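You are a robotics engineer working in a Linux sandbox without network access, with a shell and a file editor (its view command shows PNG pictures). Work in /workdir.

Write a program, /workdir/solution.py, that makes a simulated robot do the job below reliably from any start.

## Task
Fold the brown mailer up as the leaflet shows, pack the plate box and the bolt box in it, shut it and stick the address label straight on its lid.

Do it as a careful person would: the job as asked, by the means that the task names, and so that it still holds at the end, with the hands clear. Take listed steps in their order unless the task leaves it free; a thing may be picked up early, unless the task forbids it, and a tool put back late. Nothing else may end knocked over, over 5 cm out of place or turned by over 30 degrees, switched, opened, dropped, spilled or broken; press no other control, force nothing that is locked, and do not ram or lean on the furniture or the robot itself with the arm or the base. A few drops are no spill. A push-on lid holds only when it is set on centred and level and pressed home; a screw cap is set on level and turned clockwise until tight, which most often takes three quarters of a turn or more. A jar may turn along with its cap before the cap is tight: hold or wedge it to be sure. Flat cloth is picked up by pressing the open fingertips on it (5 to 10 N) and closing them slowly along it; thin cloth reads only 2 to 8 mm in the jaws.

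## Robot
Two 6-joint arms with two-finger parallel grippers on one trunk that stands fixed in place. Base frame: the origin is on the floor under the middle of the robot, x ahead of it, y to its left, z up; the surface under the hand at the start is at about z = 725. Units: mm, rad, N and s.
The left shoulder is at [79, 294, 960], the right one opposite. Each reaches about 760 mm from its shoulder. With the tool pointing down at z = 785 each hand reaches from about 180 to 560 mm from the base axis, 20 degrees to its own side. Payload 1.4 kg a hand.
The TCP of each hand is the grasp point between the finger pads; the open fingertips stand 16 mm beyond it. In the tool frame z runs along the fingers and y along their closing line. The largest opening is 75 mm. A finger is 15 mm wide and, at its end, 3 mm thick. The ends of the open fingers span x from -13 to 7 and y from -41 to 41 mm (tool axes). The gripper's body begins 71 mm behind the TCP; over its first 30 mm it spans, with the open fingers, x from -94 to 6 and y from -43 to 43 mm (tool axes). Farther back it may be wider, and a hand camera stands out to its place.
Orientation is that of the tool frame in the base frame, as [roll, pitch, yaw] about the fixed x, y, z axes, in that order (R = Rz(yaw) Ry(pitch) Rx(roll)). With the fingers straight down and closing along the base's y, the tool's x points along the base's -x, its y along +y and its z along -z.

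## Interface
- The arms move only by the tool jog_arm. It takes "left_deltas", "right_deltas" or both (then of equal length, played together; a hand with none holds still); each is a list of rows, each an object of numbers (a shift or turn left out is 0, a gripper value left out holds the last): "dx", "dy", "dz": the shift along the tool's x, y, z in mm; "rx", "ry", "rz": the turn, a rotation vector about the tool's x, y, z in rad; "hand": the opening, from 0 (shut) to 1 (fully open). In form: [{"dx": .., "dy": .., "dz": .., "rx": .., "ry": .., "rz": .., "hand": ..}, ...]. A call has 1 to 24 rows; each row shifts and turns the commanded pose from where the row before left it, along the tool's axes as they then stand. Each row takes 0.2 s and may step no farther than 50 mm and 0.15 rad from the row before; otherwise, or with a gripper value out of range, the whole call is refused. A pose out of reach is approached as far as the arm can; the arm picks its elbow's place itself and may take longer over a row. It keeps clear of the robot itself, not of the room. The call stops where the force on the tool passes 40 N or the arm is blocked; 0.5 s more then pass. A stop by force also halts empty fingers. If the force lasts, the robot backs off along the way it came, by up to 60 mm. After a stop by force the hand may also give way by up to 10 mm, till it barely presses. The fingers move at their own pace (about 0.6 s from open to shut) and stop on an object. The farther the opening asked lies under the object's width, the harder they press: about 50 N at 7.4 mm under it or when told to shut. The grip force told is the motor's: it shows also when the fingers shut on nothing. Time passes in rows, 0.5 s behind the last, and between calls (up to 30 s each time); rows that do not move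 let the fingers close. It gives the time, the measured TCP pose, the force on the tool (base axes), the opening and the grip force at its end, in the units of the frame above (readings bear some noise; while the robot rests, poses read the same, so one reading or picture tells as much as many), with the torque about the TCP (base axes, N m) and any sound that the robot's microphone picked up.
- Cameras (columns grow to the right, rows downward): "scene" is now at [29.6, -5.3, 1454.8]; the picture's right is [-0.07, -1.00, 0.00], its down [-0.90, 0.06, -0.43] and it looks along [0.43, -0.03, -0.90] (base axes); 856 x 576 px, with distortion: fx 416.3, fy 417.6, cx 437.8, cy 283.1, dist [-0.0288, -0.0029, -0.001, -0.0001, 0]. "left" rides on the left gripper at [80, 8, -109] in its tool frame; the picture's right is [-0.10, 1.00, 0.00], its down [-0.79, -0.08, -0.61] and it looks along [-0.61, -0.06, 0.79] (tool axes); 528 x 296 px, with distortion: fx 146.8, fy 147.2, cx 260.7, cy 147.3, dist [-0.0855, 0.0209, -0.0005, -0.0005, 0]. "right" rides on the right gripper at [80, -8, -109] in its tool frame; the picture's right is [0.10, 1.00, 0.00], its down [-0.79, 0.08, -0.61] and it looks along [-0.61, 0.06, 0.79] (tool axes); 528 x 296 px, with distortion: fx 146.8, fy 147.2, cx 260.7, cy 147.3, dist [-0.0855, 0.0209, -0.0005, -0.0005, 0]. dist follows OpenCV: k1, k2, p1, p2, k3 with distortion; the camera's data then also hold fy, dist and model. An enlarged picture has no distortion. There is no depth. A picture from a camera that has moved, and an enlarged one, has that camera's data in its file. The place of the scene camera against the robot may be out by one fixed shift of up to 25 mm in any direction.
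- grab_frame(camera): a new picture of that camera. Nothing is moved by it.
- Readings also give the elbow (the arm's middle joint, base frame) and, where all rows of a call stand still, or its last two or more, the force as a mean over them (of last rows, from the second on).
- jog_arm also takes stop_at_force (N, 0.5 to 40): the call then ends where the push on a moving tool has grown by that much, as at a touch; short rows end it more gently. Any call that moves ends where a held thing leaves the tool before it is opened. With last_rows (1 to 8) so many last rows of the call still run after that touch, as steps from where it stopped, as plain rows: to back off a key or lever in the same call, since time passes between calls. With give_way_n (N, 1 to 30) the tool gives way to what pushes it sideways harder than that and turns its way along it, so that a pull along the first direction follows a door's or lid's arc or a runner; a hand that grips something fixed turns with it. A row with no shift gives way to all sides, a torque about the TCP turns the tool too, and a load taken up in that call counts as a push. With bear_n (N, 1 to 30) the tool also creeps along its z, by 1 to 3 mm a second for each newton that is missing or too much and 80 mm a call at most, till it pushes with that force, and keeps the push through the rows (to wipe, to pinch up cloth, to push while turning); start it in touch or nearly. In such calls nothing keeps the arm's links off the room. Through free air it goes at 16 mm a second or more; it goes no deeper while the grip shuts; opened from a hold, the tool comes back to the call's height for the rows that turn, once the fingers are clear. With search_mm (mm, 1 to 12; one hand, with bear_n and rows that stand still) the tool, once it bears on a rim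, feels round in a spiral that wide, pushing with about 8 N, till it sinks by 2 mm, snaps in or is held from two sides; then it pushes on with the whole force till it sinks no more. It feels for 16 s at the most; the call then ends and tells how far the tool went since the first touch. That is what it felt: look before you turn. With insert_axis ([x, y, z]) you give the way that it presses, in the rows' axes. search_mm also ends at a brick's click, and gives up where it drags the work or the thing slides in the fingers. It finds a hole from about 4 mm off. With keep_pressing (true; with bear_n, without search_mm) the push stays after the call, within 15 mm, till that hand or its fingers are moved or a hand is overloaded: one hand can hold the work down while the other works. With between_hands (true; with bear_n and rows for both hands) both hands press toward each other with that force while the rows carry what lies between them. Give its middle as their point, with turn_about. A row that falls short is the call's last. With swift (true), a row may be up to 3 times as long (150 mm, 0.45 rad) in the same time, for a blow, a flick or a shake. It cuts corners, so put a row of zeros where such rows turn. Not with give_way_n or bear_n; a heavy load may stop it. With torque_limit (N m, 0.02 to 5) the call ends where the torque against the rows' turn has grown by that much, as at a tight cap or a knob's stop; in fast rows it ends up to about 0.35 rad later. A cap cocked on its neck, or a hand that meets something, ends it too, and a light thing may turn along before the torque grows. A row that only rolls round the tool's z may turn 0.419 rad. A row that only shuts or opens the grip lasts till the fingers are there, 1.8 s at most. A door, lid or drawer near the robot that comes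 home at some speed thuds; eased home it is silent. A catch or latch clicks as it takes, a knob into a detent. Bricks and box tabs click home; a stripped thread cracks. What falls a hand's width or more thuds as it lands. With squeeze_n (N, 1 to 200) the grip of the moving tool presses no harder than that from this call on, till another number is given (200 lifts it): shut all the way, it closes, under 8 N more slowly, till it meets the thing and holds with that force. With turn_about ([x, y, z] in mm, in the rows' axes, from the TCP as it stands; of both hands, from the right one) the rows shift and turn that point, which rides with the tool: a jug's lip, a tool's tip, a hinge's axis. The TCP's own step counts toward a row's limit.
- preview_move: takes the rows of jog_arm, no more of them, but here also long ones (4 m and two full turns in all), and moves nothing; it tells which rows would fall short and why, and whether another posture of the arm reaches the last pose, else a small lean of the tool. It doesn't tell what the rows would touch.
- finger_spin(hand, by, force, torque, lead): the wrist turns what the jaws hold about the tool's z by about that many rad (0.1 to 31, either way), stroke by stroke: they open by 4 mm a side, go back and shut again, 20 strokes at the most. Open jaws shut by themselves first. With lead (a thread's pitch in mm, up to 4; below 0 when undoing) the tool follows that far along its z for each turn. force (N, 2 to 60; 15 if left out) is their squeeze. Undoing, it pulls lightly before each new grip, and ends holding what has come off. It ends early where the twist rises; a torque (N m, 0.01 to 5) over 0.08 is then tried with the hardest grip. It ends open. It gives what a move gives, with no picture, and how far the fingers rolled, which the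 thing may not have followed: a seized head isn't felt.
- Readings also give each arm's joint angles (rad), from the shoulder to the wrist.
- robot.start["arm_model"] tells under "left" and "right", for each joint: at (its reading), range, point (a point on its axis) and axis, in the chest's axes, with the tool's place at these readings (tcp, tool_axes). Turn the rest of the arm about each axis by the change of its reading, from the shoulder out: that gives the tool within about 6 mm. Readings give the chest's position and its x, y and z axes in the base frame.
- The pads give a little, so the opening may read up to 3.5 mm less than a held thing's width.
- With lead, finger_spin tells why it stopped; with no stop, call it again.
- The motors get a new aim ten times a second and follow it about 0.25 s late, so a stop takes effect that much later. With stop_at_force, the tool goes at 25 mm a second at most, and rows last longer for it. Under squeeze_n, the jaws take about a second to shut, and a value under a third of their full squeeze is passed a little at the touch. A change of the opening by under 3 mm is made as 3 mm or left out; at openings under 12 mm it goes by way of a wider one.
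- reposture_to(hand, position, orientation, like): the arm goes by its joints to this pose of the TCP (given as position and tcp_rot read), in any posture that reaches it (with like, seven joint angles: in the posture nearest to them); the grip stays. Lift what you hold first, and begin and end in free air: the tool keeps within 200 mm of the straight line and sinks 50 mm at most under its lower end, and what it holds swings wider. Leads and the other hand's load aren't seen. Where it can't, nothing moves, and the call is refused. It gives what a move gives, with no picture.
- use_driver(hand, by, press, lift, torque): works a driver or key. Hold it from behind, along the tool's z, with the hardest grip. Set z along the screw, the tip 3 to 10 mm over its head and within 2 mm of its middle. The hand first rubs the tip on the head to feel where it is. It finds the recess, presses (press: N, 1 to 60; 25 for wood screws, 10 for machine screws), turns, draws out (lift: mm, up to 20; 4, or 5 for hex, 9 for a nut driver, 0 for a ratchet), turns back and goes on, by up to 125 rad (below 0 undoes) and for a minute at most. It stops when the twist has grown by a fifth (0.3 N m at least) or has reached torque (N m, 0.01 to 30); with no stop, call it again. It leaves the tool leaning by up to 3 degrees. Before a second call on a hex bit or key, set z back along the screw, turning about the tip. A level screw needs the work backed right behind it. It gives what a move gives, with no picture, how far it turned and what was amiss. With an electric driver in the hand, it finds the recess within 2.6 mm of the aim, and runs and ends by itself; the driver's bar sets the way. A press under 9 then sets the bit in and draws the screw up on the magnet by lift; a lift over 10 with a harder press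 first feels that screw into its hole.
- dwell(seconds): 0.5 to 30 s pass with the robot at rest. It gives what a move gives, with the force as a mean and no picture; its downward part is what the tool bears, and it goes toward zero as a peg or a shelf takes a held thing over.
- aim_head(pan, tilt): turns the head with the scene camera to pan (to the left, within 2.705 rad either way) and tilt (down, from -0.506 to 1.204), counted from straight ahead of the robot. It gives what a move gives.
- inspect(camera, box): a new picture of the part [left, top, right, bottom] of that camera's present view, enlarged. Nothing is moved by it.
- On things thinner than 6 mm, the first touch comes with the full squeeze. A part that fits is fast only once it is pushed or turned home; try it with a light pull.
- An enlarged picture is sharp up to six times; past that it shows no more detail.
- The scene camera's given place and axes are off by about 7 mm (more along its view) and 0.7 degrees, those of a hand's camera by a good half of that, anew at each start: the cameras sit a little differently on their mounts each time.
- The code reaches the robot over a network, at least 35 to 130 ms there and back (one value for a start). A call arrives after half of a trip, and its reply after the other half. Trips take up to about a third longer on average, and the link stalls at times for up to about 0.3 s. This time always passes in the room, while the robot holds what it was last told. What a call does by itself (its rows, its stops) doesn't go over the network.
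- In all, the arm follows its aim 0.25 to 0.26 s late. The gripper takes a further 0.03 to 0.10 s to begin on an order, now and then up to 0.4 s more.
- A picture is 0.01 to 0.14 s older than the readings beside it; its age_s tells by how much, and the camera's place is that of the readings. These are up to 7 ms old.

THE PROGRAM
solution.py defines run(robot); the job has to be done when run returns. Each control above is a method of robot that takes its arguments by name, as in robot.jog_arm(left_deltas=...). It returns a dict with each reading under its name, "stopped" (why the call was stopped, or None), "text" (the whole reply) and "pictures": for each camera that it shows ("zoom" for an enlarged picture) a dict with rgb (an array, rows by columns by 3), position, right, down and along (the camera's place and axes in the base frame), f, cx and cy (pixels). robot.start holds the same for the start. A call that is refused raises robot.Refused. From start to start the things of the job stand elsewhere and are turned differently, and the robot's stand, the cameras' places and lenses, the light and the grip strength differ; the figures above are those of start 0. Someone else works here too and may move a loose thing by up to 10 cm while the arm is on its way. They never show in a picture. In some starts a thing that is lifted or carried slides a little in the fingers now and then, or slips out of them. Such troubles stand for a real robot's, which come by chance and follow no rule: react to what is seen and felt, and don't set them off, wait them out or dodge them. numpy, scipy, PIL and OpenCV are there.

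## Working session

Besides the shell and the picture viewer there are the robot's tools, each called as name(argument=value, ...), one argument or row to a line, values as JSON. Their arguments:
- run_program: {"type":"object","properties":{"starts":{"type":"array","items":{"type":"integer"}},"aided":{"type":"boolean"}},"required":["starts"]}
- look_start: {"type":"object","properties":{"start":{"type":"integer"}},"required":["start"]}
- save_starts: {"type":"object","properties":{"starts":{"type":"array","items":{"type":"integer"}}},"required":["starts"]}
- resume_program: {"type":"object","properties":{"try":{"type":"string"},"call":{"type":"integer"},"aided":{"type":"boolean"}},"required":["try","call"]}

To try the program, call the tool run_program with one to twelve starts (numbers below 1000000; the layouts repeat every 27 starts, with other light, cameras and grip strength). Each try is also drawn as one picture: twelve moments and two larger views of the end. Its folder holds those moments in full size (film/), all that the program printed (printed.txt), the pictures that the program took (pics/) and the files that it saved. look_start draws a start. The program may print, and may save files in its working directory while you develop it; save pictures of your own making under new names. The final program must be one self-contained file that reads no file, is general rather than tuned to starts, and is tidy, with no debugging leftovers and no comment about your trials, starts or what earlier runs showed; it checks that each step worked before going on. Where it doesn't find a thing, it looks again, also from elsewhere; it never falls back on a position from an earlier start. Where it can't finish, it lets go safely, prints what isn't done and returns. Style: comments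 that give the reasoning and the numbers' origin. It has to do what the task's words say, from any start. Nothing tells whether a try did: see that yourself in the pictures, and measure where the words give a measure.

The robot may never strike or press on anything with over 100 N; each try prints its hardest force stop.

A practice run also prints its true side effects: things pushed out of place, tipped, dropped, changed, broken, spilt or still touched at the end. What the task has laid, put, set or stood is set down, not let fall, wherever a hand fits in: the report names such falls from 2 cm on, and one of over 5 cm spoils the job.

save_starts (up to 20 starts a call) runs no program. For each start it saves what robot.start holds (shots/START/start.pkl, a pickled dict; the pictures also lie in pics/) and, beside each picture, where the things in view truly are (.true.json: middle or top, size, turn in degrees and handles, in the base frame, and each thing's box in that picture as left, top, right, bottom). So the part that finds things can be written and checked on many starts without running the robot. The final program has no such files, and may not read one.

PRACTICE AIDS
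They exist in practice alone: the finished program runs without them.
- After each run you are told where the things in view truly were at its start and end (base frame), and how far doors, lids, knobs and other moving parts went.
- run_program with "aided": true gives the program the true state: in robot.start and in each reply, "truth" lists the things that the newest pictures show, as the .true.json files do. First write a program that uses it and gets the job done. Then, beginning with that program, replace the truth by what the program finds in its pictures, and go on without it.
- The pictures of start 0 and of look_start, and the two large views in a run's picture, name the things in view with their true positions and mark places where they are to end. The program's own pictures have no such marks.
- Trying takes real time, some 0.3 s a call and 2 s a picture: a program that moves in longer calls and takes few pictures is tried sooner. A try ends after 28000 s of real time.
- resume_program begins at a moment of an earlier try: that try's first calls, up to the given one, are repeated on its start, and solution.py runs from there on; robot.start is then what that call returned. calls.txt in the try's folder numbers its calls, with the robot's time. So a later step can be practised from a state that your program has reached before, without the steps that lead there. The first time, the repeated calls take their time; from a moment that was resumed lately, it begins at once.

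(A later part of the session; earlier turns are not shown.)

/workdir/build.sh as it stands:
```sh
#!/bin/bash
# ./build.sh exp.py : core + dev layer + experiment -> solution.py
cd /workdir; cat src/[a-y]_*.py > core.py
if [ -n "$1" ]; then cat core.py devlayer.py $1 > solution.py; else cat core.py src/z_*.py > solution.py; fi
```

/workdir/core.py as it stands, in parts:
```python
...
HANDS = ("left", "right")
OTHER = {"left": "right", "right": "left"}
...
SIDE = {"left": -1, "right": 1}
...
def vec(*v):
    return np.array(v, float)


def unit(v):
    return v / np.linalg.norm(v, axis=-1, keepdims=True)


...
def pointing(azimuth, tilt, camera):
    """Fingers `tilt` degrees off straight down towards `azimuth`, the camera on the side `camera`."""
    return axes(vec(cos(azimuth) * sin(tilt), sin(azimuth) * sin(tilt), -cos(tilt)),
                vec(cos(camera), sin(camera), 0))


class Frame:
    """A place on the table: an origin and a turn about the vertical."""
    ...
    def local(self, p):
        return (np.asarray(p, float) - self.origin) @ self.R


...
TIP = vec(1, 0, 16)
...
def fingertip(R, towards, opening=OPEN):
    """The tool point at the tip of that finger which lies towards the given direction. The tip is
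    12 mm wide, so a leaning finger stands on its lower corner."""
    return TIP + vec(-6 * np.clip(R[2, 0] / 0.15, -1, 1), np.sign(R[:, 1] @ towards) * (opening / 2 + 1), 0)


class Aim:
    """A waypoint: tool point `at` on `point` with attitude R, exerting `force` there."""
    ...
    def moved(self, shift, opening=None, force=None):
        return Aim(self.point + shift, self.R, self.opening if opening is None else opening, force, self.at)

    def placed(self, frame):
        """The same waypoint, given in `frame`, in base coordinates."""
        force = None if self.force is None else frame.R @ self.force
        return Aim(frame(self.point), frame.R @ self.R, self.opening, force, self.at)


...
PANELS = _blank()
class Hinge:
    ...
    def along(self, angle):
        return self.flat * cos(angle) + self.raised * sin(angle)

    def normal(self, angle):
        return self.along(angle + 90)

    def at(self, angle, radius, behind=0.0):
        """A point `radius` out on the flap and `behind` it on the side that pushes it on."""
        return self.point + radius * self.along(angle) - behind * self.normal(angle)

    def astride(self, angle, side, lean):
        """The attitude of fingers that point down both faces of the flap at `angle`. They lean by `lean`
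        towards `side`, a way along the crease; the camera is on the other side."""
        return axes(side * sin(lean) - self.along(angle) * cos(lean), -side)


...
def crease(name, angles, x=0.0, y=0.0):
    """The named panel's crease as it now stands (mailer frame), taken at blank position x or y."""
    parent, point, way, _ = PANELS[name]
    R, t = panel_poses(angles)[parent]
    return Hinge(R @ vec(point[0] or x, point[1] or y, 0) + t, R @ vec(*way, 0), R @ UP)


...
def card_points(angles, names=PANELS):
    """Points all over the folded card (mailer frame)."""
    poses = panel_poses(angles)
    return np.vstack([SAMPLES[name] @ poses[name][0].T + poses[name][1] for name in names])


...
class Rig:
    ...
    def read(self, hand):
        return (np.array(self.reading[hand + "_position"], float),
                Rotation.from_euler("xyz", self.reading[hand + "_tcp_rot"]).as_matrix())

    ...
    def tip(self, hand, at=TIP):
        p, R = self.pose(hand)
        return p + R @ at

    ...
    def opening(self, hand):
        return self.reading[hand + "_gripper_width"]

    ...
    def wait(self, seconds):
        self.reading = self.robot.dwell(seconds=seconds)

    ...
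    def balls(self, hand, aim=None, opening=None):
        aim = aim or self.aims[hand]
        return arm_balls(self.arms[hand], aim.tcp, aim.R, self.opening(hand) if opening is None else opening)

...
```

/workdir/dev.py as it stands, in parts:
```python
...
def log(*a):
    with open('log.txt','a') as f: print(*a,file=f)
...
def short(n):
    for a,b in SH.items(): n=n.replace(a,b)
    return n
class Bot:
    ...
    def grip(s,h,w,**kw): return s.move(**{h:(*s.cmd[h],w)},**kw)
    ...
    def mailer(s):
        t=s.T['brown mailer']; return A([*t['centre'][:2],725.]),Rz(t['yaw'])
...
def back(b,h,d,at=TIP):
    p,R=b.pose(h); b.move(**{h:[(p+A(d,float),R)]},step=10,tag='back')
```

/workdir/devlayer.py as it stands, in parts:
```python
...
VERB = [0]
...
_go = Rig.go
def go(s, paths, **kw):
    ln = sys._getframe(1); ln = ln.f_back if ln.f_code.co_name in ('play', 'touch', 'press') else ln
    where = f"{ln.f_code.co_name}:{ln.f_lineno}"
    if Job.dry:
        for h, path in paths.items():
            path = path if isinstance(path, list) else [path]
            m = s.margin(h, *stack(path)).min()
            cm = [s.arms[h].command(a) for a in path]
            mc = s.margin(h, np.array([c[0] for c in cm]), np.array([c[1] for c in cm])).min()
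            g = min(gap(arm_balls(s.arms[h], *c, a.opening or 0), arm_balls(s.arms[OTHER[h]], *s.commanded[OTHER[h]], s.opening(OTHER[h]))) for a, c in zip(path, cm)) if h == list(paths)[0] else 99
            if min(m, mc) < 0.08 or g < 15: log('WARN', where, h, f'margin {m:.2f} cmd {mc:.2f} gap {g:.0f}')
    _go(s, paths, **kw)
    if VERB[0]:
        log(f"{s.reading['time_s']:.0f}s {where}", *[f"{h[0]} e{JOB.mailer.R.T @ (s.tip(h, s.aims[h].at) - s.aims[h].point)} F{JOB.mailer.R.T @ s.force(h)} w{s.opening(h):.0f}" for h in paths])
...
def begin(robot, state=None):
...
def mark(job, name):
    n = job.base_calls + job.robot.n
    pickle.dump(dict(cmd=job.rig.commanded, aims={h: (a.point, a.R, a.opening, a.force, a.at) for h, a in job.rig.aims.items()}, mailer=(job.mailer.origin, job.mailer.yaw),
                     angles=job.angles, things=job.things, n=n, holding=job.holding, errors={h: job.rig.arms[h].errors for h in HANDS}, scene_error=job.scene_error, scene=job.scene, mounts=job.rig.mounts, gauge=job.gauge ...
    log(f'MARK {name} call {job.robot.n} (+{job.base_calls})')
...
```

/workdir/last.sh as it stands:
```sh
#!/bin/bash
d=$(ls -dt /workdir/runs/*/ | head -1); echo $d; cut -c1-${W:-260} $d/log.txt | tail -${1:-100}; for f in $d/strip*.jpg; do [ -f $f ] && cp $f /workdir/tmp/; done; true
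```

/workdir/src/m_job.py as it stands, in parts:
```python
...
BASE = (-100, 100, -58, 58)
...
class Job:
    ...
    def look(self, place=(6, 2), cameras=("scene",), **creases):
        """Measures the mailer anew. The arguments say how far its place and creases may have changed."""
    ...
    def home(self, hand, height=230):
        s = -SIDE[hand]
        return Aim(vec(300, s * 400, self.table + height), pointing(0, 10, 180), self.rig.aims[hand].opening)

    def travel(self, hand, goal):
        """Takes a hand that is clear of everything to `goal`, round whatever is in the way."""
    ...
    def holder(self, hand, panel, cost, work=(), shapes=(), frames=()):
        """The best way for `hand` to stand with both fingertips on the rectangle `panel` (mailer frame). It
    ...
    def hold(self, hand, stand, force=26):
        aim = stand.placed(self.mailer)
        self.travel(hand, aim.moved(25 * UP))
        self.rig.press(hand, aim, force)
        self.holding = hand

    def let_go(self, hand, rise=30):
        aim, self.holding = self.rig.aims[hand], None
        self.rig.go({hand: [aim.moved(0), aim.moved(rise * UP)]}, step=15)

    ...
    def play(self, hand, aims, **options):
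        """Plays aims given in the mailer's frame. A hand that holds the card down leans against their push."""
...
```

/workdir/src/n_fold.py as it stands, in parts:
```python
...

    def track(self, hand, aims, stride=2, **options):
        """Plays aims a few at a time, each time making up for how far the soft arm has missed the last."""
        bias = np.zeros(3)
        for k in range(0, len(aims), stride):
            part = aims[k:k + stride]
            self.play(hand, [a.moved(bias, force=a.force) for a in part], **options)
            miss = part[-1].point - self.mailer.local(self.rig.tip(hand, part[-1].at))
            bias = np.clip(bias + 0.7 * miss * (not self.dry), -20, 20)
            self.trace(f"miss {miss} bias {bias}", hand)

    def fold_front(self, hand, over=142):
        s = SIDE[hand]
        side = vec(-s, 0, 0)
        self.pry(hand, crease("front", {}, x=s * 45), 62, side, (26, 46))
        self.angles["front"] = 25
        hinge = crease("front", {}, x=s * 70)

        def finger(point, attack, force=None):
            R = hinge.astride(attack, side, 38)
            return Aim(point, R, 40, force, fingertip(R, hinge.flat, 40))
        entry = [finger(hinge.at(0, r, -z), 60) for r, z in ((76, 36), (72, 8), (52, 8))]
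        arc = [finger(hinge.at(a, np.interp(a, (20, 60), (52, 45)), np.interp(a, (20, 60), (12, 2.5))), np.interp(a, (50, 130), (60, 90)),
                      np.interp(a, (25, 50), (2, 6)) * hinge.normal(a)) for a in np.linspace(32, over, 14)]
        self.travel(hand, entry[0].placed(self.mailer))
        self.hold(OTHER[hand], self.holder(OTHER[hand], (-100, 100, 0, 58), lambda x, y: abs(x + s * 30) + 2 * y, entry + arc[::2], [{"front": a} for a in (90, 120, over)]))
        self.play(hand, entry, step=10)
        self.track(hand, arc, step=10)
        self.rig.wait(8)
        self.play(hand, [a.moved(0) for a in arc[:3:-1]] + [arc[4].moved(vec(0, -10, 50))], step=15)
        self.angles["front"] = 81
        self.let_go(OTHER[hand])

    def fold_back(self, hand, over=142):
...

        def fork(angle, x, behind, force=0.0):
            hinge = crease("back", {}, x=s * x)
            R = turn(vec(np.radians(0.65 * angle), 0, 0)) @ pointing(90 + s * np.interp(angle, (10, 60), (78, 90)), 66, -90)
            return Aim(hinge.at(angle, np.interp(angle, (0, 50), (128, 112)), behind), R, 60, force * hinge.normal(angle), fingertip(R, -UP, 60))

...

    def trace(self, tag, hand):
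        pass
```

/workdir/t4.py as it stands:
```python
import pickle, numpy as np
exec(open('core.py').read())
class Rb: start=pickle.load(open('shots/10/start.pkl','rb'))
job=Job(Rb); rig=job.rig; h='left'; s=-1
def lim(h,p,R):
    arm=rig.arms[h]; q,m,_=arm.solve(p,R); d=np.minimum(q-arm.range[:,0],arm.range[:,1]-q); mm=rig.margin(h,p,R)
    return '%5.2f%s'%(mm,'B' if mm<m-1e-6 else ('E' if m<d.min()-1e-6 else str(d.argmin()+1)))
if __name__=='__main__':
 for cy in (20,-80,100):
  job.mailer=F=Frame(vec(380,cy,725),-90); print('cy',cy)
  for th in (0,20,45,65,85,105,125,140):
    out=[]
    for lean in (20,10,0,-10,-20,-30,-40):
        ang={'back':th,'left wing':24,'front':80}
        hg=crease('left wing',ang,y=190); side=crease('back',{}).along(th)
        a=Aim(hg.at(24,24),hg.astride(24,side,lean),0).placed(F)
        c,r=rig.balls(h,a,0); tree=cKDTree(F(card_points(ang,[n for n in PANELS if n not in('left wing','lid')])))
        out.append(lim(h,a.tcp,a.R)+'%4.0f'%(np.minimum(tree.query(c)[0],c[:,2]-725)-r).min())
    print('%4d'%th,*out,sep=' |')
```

```bash
cd /workdir; cat > t5.py <<'E'
exec(open('t4.py').read().split("if __name__")[0])
for cx,cy in ((380,20),(380,-80),(380,100),(360,20),(400,20)):
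    job.mailer=F=Frame(vec(cx,cy,725),-90); out=[]
    for th in (0,20,45,65,85,105,125,142):
        lean=np.interp(th,(0,20,85,125),(14,10,-22,-32)); w=np.interp(th,(70,142),(24,-8))
        ang={'back':th,'left wing':w,'front':80}
        hg=crease('left wing',ang,y=190); side=crease('back',{}).along(th)
        a=Aim(hg.at(w,24),hg.astride(w,side,lean),0).placed(F)
        c,r=rig.balls(h,a,0); tree=cKDTree(F(card_points(ang,[n for n in PANELS if n not in('left wing','lid')])))
        out.append(lim(h,a.tcp,a.R)+'%4.0f'%(np.minimum(tree.query(c)[0],c[:,2]-725)-r).min())
    print(cx,cy,*out,sep=' |')
E
python3 t5.py
```

```text
380 |20 | 0.445   9 | 0.405  42 | 0.385  57 | 0.445  51 | 0.475  45 | 0.495  43 | 0.343  37 | 0.123  33
380 |-80 | 0.565   9 | 0.565  42 | 0.545  57 | 0.625  51 | 0.675  45 | 0.653  43 | 0.403  37 | 0.243  33
380 |100 | 0.385   9 | 0.325  42 | 0.305  57 | 0.355  51 | 0.385  45 | 0.376  43 | 0.076  37 |-0.246  33
360 |20 | 0.445   9 | 0.405  42 | 0.385  57 | 0.445  51 | 0.475  45 | 0.505  43 | 0.253  37 | 0.043  33
400 |20 | 0.445   9 | 0.405  42 | 0.385  57 | 0.445  51 | 0.475  45 | 0.495  43 | 0.423  37 | 0.203  33
```

```bash
cd /workdir; python3 - <<'E'
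s=open('/workdir/src/n_fold.py').read()
i=s.index("        def fork(angle, x"); j=s.index("    def trace")
s=s[:i]+'''        def grip(angle, force=0.0, opening=0, radius=22, under=None):
            lean, bend = np.interp(angle, (0, 20, 85, 125), (14, 10, -22, -27)), np.interp(angle, (70, 142), (24, -10))
            wall, wing = crease("back", {}), crease(f"{hand} wing", {"back": angle}, y=192)
            R = wing.astride(bend, wall.along(angle), lean)
            point = wing.at(bend, radius, 2) if under is None else wing.at(0, radius, -under)
            return Aim(point, R, opening, force * wall.normal(angle), fingertip(R, -wing.normal(bend), opening))
        entry = [grip(0, 0, 50, 76, 30), grip(0, 0, 50, 68, 4), grip(0, 0, 50, 24, 4)]
        arc = lambda a, b, c: [grip(t, np.interp(t, (a, b), (0.3, 2.6))) for t in np.linspace(a, c, int((c - a) / 8) + 1)]
        first, second = arc(3, 20, 84), arc(46, 84, over)
        self.travel(hand, entry[0].placed(self.mailer))
        self.hold(OTHER[hand], self.holder(OTHER[hand], BASE, lambda x, y: abs(x) - 2 * y, first[::2], [{**self.angles, "back": a} for a in (70, 86)]))
        self.play(hand, entry, step=10)
        self.trace("entered", hand)
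        self.play(hand, [grip(0, 0, w, 24, 5) for w in (40, 30, 20, 10, 7)], step=10)
        self.play(hand, [grip(0, 0, 0, 24, 6)] * 3, squeeze_n=12)
        self.trace("pinched", hand)
        self.track(hand, first, step=12)
        self.play(hand, [grip(a) for a in (74, 64, 54, 44)], step=20)
        self.let_go(OTHER[hand], 70)
        self.angles["back"] = 44
        flap = (112, 240, -56, 56) if s < 0 else (-240, -112, -56, 56)
        self.hold(OTHER[hand], self.holder(OTHER[hand], flap, lambda x, y: abs(x), second[::2], [{**self.angles, "back": a} for a in (90, 110, 125, over)]))
        self.trace("swapped", hand)
        self.track(hand, second, step=12)
        self.rig.wait(8)
        self.play(hand, [grip(a) for a in np.linspace(over, 82, 7)], step=20)
        self.play(hand, [grip(82).moved(0, 30)] * 2, squeeze_n=200)
        self.trace("open", hand)
        last = grip(82)
        self.play(hand, [last.moved(-60 * last.R[:, 2], 30)], step=15)
        self.angles["back"] = 81
        self.let_go(OTHER[hand])

'''+s[j:]
open('/workdir/src/n_fold.py','w').write(s)
E
cat > exp.py <<'E'
@guarded
def run(robot):
    job = begin(robot, '/workdir/runs/054_start10/near.pkl'); rig = job.rig; VERB[0] = 0
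    job.fold_back('left')
    for h in HANDS: job.travel(h, job.home(h))
    job.look(back=10, lid=8, left_wing=15)
    mark(job, 'back')
E
./build.sh exp.py; python3 dry.py 10 'WARN|holder|attempt [0-9][0-9]'
```

```text
   holder right free 12 at [ -7. -25.   3.] z [  0.   2. -10.] x [ -0. -10.  -2.]
   holder right free 21 at [201. -32.   3.] z [ -1.  -2. -10.] x [-5. -8.  2.]
dry ok 45 calls 119 s; cpu 2.5
```

resume_program(
  try="054_start10",
  call=121,
  aided=true,
)

```text
start 10: the program ran to its end; ended at 338 s after 69 calls; force stops 0; side effects: none; picture: runs/055_start10/film.png
truly, at the start (base frame, mm): brown mailer middle [394.0, 21.0, 726.0], turned -90.0 degrees; plate box middle [336.0, 366.0, 735.0], turned -179.0 degrees; brown mailer inside top [398.0, 21.0, 728.0], turned -90.0 degrees; bolt box middle [536.0, 351.0, 734.0], turned 176.0 degrees; address label middle [570.0, -256.0, 800.0], turned -124.0 degrees; brown mailer left inner wall middle [394.0, 230.0, 726.0], turned to 0.0 degrees (shut 90.0, open 0.0); brown mailer left wall top middle [394.0, 196.0, 726.0], turned to 0.0 degrees (shut 90.0, open 0.0); brown mailer left outer wall middle [394.0, 161.0, 726.0], turned to 0.0 degrees (shut 90.0, open 0.0); brown mailer right front ear middle [302.0, -111.0, 726.0], turned to -0.0 degrees (shut 90.0, open 0.0); brown mailer front wall middle [301.0, 21.0, 726.0], turned to 0.0 degrees (shut 90.0, open 0.0); brown mailer left front ear middle [302.0, 153.0, 726.0], turned to -0.0 degrees (shut 90.0, open 0.0); brown mailer left back ear middle [486.0, 153.0, 726.0], turned to 0.0 degrees (shut 90.0, open 0.0); brown mailer right outer wall middle [394.0, -119.0, 726.0], turned to 0.0 degrees (shut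 90.0, open 0.0); brown mailer right wall top middle [393.0, -154.0, 726.0], turned to 0.0 degrees (shut 90.0, open 0.0); brown mailer right inner wall middle [393.0, -188.0, 726.0], turned to 0.0 degrees (shut 90.0, open 0.0); brown mailer right back ear middle [485.0, -112.0, 726.0], turned to 0.0 degrees (shut 90.0, open 0.0)
truly, at the end (base frame, mm): brown mailer middle [386.0, 15.0, 726.0], turned -91.0 degrees; plate box middle [336.0, 366.0, 735.0], turned -179.0 degrees; brown mailer inside top [390.0, 15.0, 728.0], turned -91.0 degrees; bolt box middle [536.0, 351.0, 734.0], turned 176.0 degrees; address label middle [570.0, -256.0, 800.0], turned -124.0 degrees; brown mailer left inner wall middle [389.0, 224.0, 727.0], turned to -0.0 degrees (shut 90.0, open 0.0); brown mailer left front ear middle [320.0, 149.0, 756.0], turned to -1.3 degrees (shut 90.0, open 0.0); brown mailer left wall top middle [389.0, 190.0, 727.0], turned to 0.0 degrees (shut 90.0, open 0.0); brown mailer left lid wing middle [472.0, 134.0, 848.0], turned to 7.0 degrees (shut 90.0, open 0.0); brown mailer right inner wall middle [382.0, -194.0, 727.0], turned to 0.1 degrees (shut 90.0, open 0.0); brown mailer left outer wall middle [388.0, 155.0, 727.0], turned to 0.0 degrees (shut 90.0, open 0.0); brown mailer right wall top middle [383.0, -160.0, 727.0], turned to -0.1 degrees (shut 90.0, open 0.0); brown mailer left back ear middle [457.0, 146.0, 756.0], turned to -1.2 degrees (shut 90.0, open 0.0); brown mailer right front ear middle [316.0, -116.0, 756.0], turned to -1.3 degrees (shut 90.0, open 0.0); brown mailer right lid wing middle [470.0, -107.0, 848.0], turned to 0.0 degrees (shut 90.0, open 0.0); brown mailer right outer wall middle [383.0, -125.0, 727.0], turned to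 0.0 degrees (shut 90.0, open 0.0)
truly, parts that move: brown mailer left inner wall turns from 90 (shut) to 0 (open) degrees: 0 at the start, 0 to 0 on the way, -0 at the end; brown mailer left wall top turns from 90 (shut) to 0 (open) degrees: 0 at the start, 0 to 0 on the way, 0 at the end; brown mailer left outer wall turns from 90 (shut) to 0 (open) degrees: 0 at the start, 0 to 0 on the way, 0 at the end; brown mailer right front ear turns from 90 (shut) to 0 (open) degrees: -0 at the start, -1.3 to -0 on the way, -1.3 at the end; brown mailer front wall turns from 90 (shut) to 0 (open) degrees: 0 at the start, 0 to 79.7 on the way, 79.3 at the end; brown mailer left front ear turns from 90 (shut) to 0 (open) degrees: -0 at the start, -1.3 to -0 on the way, -1.3 at the end; brown mailer left back ear turns from 90 (shut) to 0 (open) degrees: 0 at the start, -2.6 to 0.1 on the way, -1.2 at the end; brown mailer right outer wall turns from 90 (shut) to 0 (open) degrees: 0 at the start, -0.1 to 2 on the way, 0 at the end
```

```bash
cd /workdir; W=200 ./last.sh | grep -v "travel"
```

```text
/workdir/runs/055_start10/
SNAP 0 243s rolled w57 F[-2. -0. 25.]: Lwing=28 | [386.0, 15.0, 727.0] yaw -91 tilt 0
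SNAP 1 248s again w58 F[ 1.  1. 23.]: Lwing=8 | [386.0, 16.0, 727.0] yaw -91 tilt 0
SNAP 2 251s rolled w50 F[ 0.  2. 22.]: Lwing=50 | [386.0, 16.0, 727.0] yaw -91 tilt 0
SNAP 3 256s off w69 F[-2. -2.  0.]: Lwing=22 | [385.0, 15.0, 727.0] yaw -91 tilt 0
   holder right free 12 at [ -7. -25.   3.] z [  0.   2. -10.] x [ -0. -10.  -2.]
SNAP 4 278s entered w50 F[-0.  0. -1.]: Lwing=22 front=79 | [385.0, 15.0, 726.0] yaw -91 tilt 0
SNAP 5 282s pinched w2 F[ 1. -2.  0.]: Lwing=24 front=79 | [385.0, 15.0, 726.0] yaw -91 tilt 0
SNAP 6 284s miss [-0. -0.  5.] bias [-0. -0.  4.] w3 F[ 1.  2. -2.]: Lwing=24 back=8 front=79 lid=2 | [385.0, 15.0, 726.0] yaw -91 tilt 0
SNAP 7 286s miss [ 0. -0.  5.] bias [ 0. -0.  7.] w3 F[-1.  4. -4.]: Lwing=25 back=22 front=79 lid=5 | [385.0, 15.0, 726.0] yaw -91 tilt 0
SNAP 8 287s miss [0. 0. 5.] bias [ 0. -0. 11.] w3 F[ 1.  2. -3.]: Lwing=25 back=38 front=79 lid=4 | [385.0, 15.0, 726.0] yaw -91 tilt 0
SNAP 9 289s miss [2. 2. 3.] bias [ 1.  2. 13.] w3 F[ 0.  4. -4.]: Lwing=26 back=56 front=79 lid=2 | [385.0, 15.0, 727.0] yaw -91 tilt 0
SNAP 10 290s miss [3. 3. 3.] bias [ 4.  4. 15.] w3 F[-0.  5. -5.]: Lwing=24 back=73 front=79 | [385.0, 15.0, 727.0] yaw -91 tilt 0
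SNAP 11 292s miss [4. 1. 4.] bias [ 7.  5. 18.] w3 F[-1.  4. -4.]: Lwing=20 back=80 front=79 | [385.0, 15.0, 727.0] yaw -91 tilt 0
   holder right free 21 at [201. -32.   3.] z [ -1.  -2. -10.] x [-5. -8.  2.]
SNAP 12 304s swapped w2 F[ 0. -2. -0.]: Lwing=25 back=42 | [386.0, 15.0, 727.0] yaw -91 tilt 0
SNAP 13 305s miss [-0. -2. -1.] bias [-0. -2. -1.] w3 F[ 2.  3. -0.]: Lwing=22 back=50 lid=2 | [385.0, 15.0, 730.0] yaw -91 tilt 2
SNAP 14 307s miss [-2.  0. -3.] bias [-2. -1. -3.] w3 F[ 1.  4. -1.]: Lwing=22 Router=2 back=67 lid=2 | [385.0, 15.0, 730.0] yaw -91 tilt 2
SNAP 15 308s miss [ 1. -1. -0.] bias [-1. -2. -3.] w3 F[-1.  2. -0.]: Lwing=16 lid=4 | [385.0, 15.0, 729.0] yaw -91 tilt 1
SNAP 16 310s miss [3. 1. 2.] bias [ 1. -1. -2.] w3 F[-1.  2.  1.]: Lwing=10 lid=4 | [385.0, 15.0, 728.0] yaw -91 tilt 1
SNAP 17 312s miss [ 4. -0.  1.] bias [ 4. -1. -1.] w3 F[-5.  1.  2.]: Lwing=4 | [385.0, 15.0, 728.0] yaw -91 tilt 1
SNAP 18 313s miss [ 5. -1.  2.] bias [ 7. -2.  1.] w3 F[-7.  0.  5.]: Lwing=-4 | [385.0, 15.0, 727.0] yaw -91 tilt 0
SNAP 19 314s miss [ 5. -3. -0.] bias [10. -4.  1.] w3 F[-8. -2.  6.]: Lwing=-8 | [385.0, 15.0, 727.0] yaw -91 tilt 0
SNAP 20 328s open w30 F[ 0. -0.  0.]: Lwing=7 | [386.0, 15.0, 727.0] yaw -91 tilt 0
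   look share 0.88 moved [-1.  0.] 0.2 front=79~0.3 back=78~0.7 left wing=9~1.7
      true Lwing=7 | err [-5.  6.] 0.5 at [386.0, 15.0, 726.0]
MARK back call 69 (+121)
```

```bash
cd /workdir; ./last.sh 0
python3 -c "
import cv2
im=cv2.imread('tmp/strip1.jpg'); cv2.imwrite('tmp/a.jpg', im[323:])"
```

```text
/workdir/runs/055_start10/
```

View /workdir/tmp/a.jpg

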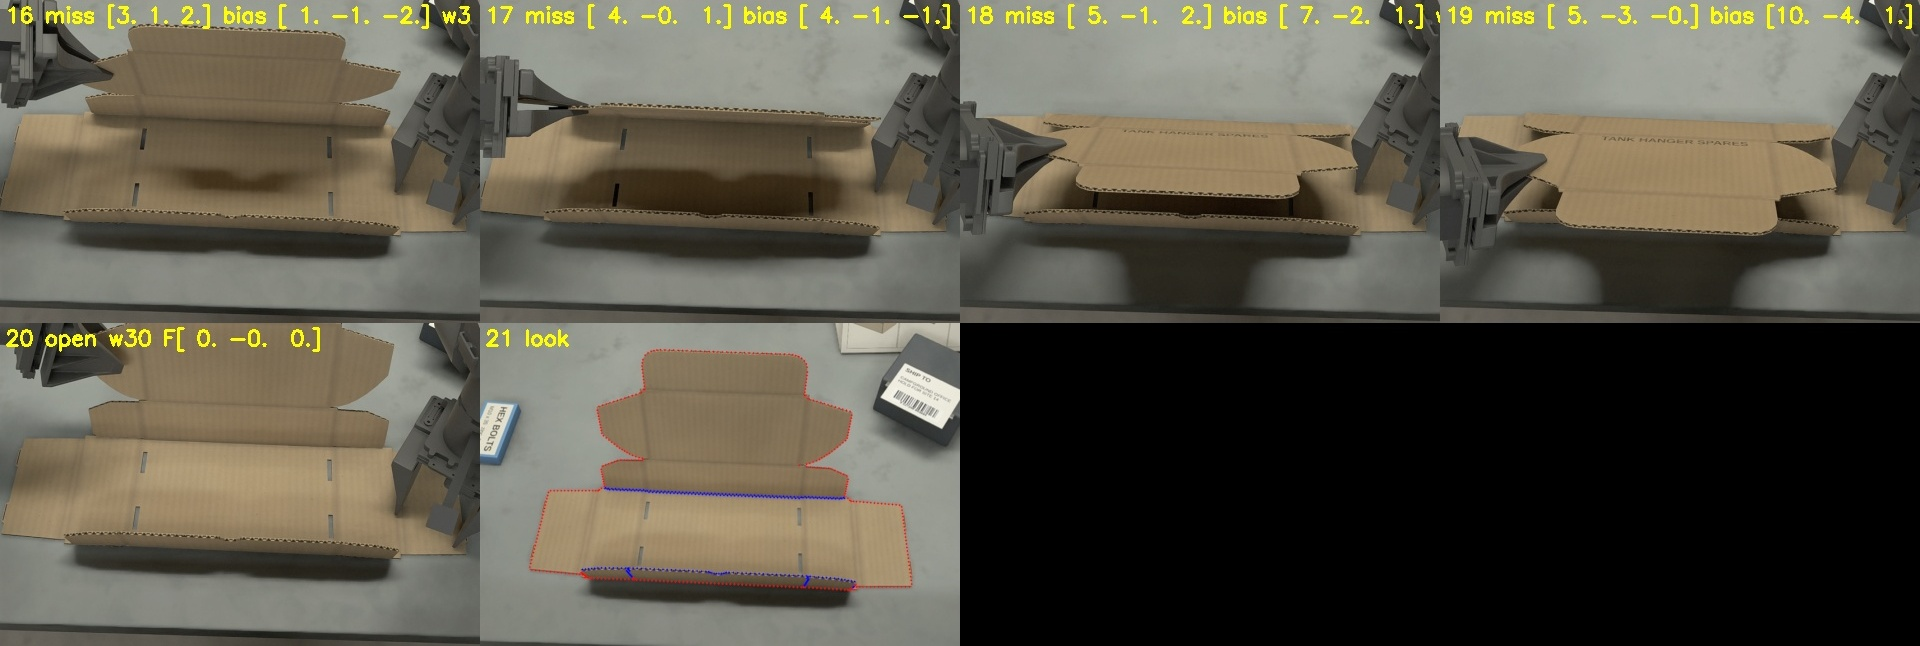

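```bash
cd /workdir; python3 - <<'E'
s=open('/workdir/src/n_fold.py').read()
i=s.index("    def track"); j=s.index("    def fold_front")
s=s[:i]+'''    def track(self, hand, aims, stride=2, **options):
        """Plays pushes a few at a time, each time making up for how far the soft arm has fallen short.
        That is done along the push only: friction ties the finger to the card in the other ways."""
        bias = 0.0
        for k in range(0, len(aims), stride):
            part = aims[k:k + stride]
            self.play(hand, [a.moved(bias * unit(a.force), force=a.force) for a in part], **options)
            miss = part[-1].point - self.mailer.local(self.rig.tip(hand, part[-1].at))
            bias = np.clip(bias + 0.7 * miss @ unit(part[-1].force) * (not self.dry), -20, 20)
            self.trace(f"miss {miss} bias {bias:.0f}", hand)

'''+s[j:]
i=s.index("    def trace")
s=s[:i]+'''    def ear_path(self, hand, wall, over=164):
        s = SIDE[hand]
        hinge = crease(f"{hand} {wall} ear", self.angles, y=92 if wall == "back" else -92)

        def finger(angle, behind, force=None):
            if wall == "back":
                R = pointing(90 + s * np.interp(angle, (60, 160), (88, 45)), 55, -90)
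            else:
                R = pointing(90 + s * np.interp(angle, (0, 120), (20, 90)), 12, 90 + s * 90)
            return Aim(hinge.at(angle, 44, behind), R, 0, force and force * hinge.normal(angle), TIP + vec(3, 0, 0))
        start = self.angles.get(f"{hand} {wall} ear", 0)
        first = finger(start, 16)
        return [first.moved(-55 * first.R[:, 2]), first], [finger(a, 5, 1.0) for a in np.linspace(start + 10, over, 12)]

    def fold_ears(self, hand):
        s = SIDE[hand]
        paths = {wall: self.ear_path(hand, wall) for wall in ("back", "front")}
        flap = (112, 240, -56, 56) if s < 0 else (-240, -112, -56, 56)
        self.hold(OTHER[hand], self.holder(OTHER[hand], flap, lambda x, y: abs(x), [a for _, arc in paths.values() for a in arc[::3]]), 20)
        for wall, (entry, arc) in paths.items():
            self.travel(hand, entry[0].placed(self.mailer))
            self.play(hand, entry, step=15)
            self.track(hand, arc, 3, step=12)
            self.rig.wait(5)
            self.play(hand, [a.moved(0) for a in arc[:3:-1]] + [arc[4].moved(-55 * arc[4].R[:, 2])], step=20)
            self.angles[f"{hand} {wall} ear"] = 88
            self.trace("done", hand)
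        self.let_go(OTHER[hand])

'''+s[i:]
open('/workdir/src/n_fold.py','w').write(s)
s=open('/workdir/devlayer.py').read()
s=s.replace("""    _go(s, paths, **kw)
    if VERB""","""    if Job.dry and JOB.mailer is not None and ln.f_code.co_name != 'travel':
        for h, path in paths.items():
            if h == JOB.holding: continue
            path = path if isinstance(path, list) else [path]
            for a in path:
                c, r = s.balls(h, a, a.opening if a.opening is not None else s.opening(h)); far = np.linalg.norm(c - a.point, axis=1) > 50
                for n in PANELS:
                    d = (cKDTree(JOB.mailer(card_points(JOB.angles, [n]))).query(c[far])[0] - r[far]).min()
                    if d < 6: log('NEAR', where, h, n, f'{d:.0f}', JOB.mailer.local(a.point))
    _go(s, paths, **kw)
    if VERB""")
open('/workdir/devlayer.py','w').write(s)
E
cat > exp.py <<'E'
@guarded
def run(robot):
    job = begin(robot, '/workdir/runs/055_start10/back.pkl'); rig = job.rig; VERB[0] = 0
    for hand in HANDS:
        job.fold_ears(hand)
        job.travel(hand, job.home(hand))
    for h in HANDS: job.travel(h, job.home(h))
    job.look(left_front_ear=15, left_back_ear=15, right_front_ear=15, right_back_ear=15)
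    mark(job, 'ears')
E
./build.sh exp.py; python3 dry.py 10 'WARN|holder|attempt [0-9][0-9]|NEAR'
```

```text
   holder right free 15 at [120.  -8.   3.] z [  0.   0. -10.] x [10.  0.  0.]
NEAR track:1010 left left wing -1 [-86.  29.  39.]
NEAR track:1010 left left wing -10 [-77.  35.  38.]
NEAR track:1010 left left wing -9 [-69.  43.  36.]
NEAR track:1010 left left wing -10 [-64.  52.  34.]
NEAR fold_ears:1099 left left wing -10 [-64.  52.  34.]
NEAR fold_ears:1099 left left wing -9 [-69.  43.  36.]
NEAR fold_ears:1099 left left wing -10 [-77.  35.  38.]
NEAR fold_ears:1099 left left wing -1 [-86.  29.  39.]
WARN track:1010 left margin 0.03 cmd 0.03 gap 41
WARN fold_ears:1099 left margin 0.03 cmd 0.02 gap 40
   holder left free 27 at [-160.  -17.    3.] z [  0.   0. -10.] x [10.  0.  0.]
NEAR track:1010 right right wing 6 [96. 26. 40.]
NEAR track:1010 right right wing -3 [86. 29. 39.]
NEAR track:1010 right right wing -7 [77. 35. 38.]
NEAR track:1010 right right wing -4 [69. 43. 36.]
NEAR track:1010 right right wing -8 [64. 52. 34.]
NEAR fold_ears:1099 right right wing -8 [64. 52. 34.]
NEAR fold_ears:1099 right right wing -4 [69. 43. 36.]
NEAR fold_ears:1099 right right wing -7 [77. 35. 38.]
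NEAR fold_ears:1099 right right wing -3 [86. 29. 39.]
NEAR fold_ears:1099 right right wing 6 [96. 26. 40.]
WARN travel:890 right margin -0.01 cmd 0.01 gap 169
WARN fold_ears:1096 right margin -0.01 cmd 0.01 gap 139
WARN track:1010 right margin 0.05 cmd 0.06 gap 136
WARN track:1010 right margin 0.01 cmd 0.02 gap 98
WARN track:1010 right margin -0.09 cmd -0.07 gap 76
WARN fold_ears:1099 right margin -0.09 cmd -0.07 gap 78
dry ok 41 calls 137 s; cpu 1.2
```

```bash
cd /workdir && ls src && wc -l src/* devlayer.py dry.py && cat exp.py
```

```text
a_base.py
b_mailer.py
c_rig.py
d_see.py
m_job.py
n_fold.py
  232 src/a_base.py
   96 src/b_mailer.py
  108 src/c_rig.py
  301 src/d_see.py
  234 src/m_job.py
  134 src/n_fold.py
  149 devlayer.py
   32 dry.py
 1286 total
@guarded
def run(robot):
    job = begin(robot, '/workdir/runs/055_start10/back.pkl'); rig = job.rig; VERB[0] = 0
    for hand in HANDS:
        job.fold_ears(hand)
        job.travel(hand, job.home(hand))
    for h in HANDS: job.travel(h, job.home(h))
    job.look(left_front_ear=15, left_back_ear=15, right_front_ear=15, right_back_ear=15)
    mark(job, 'ears')
```

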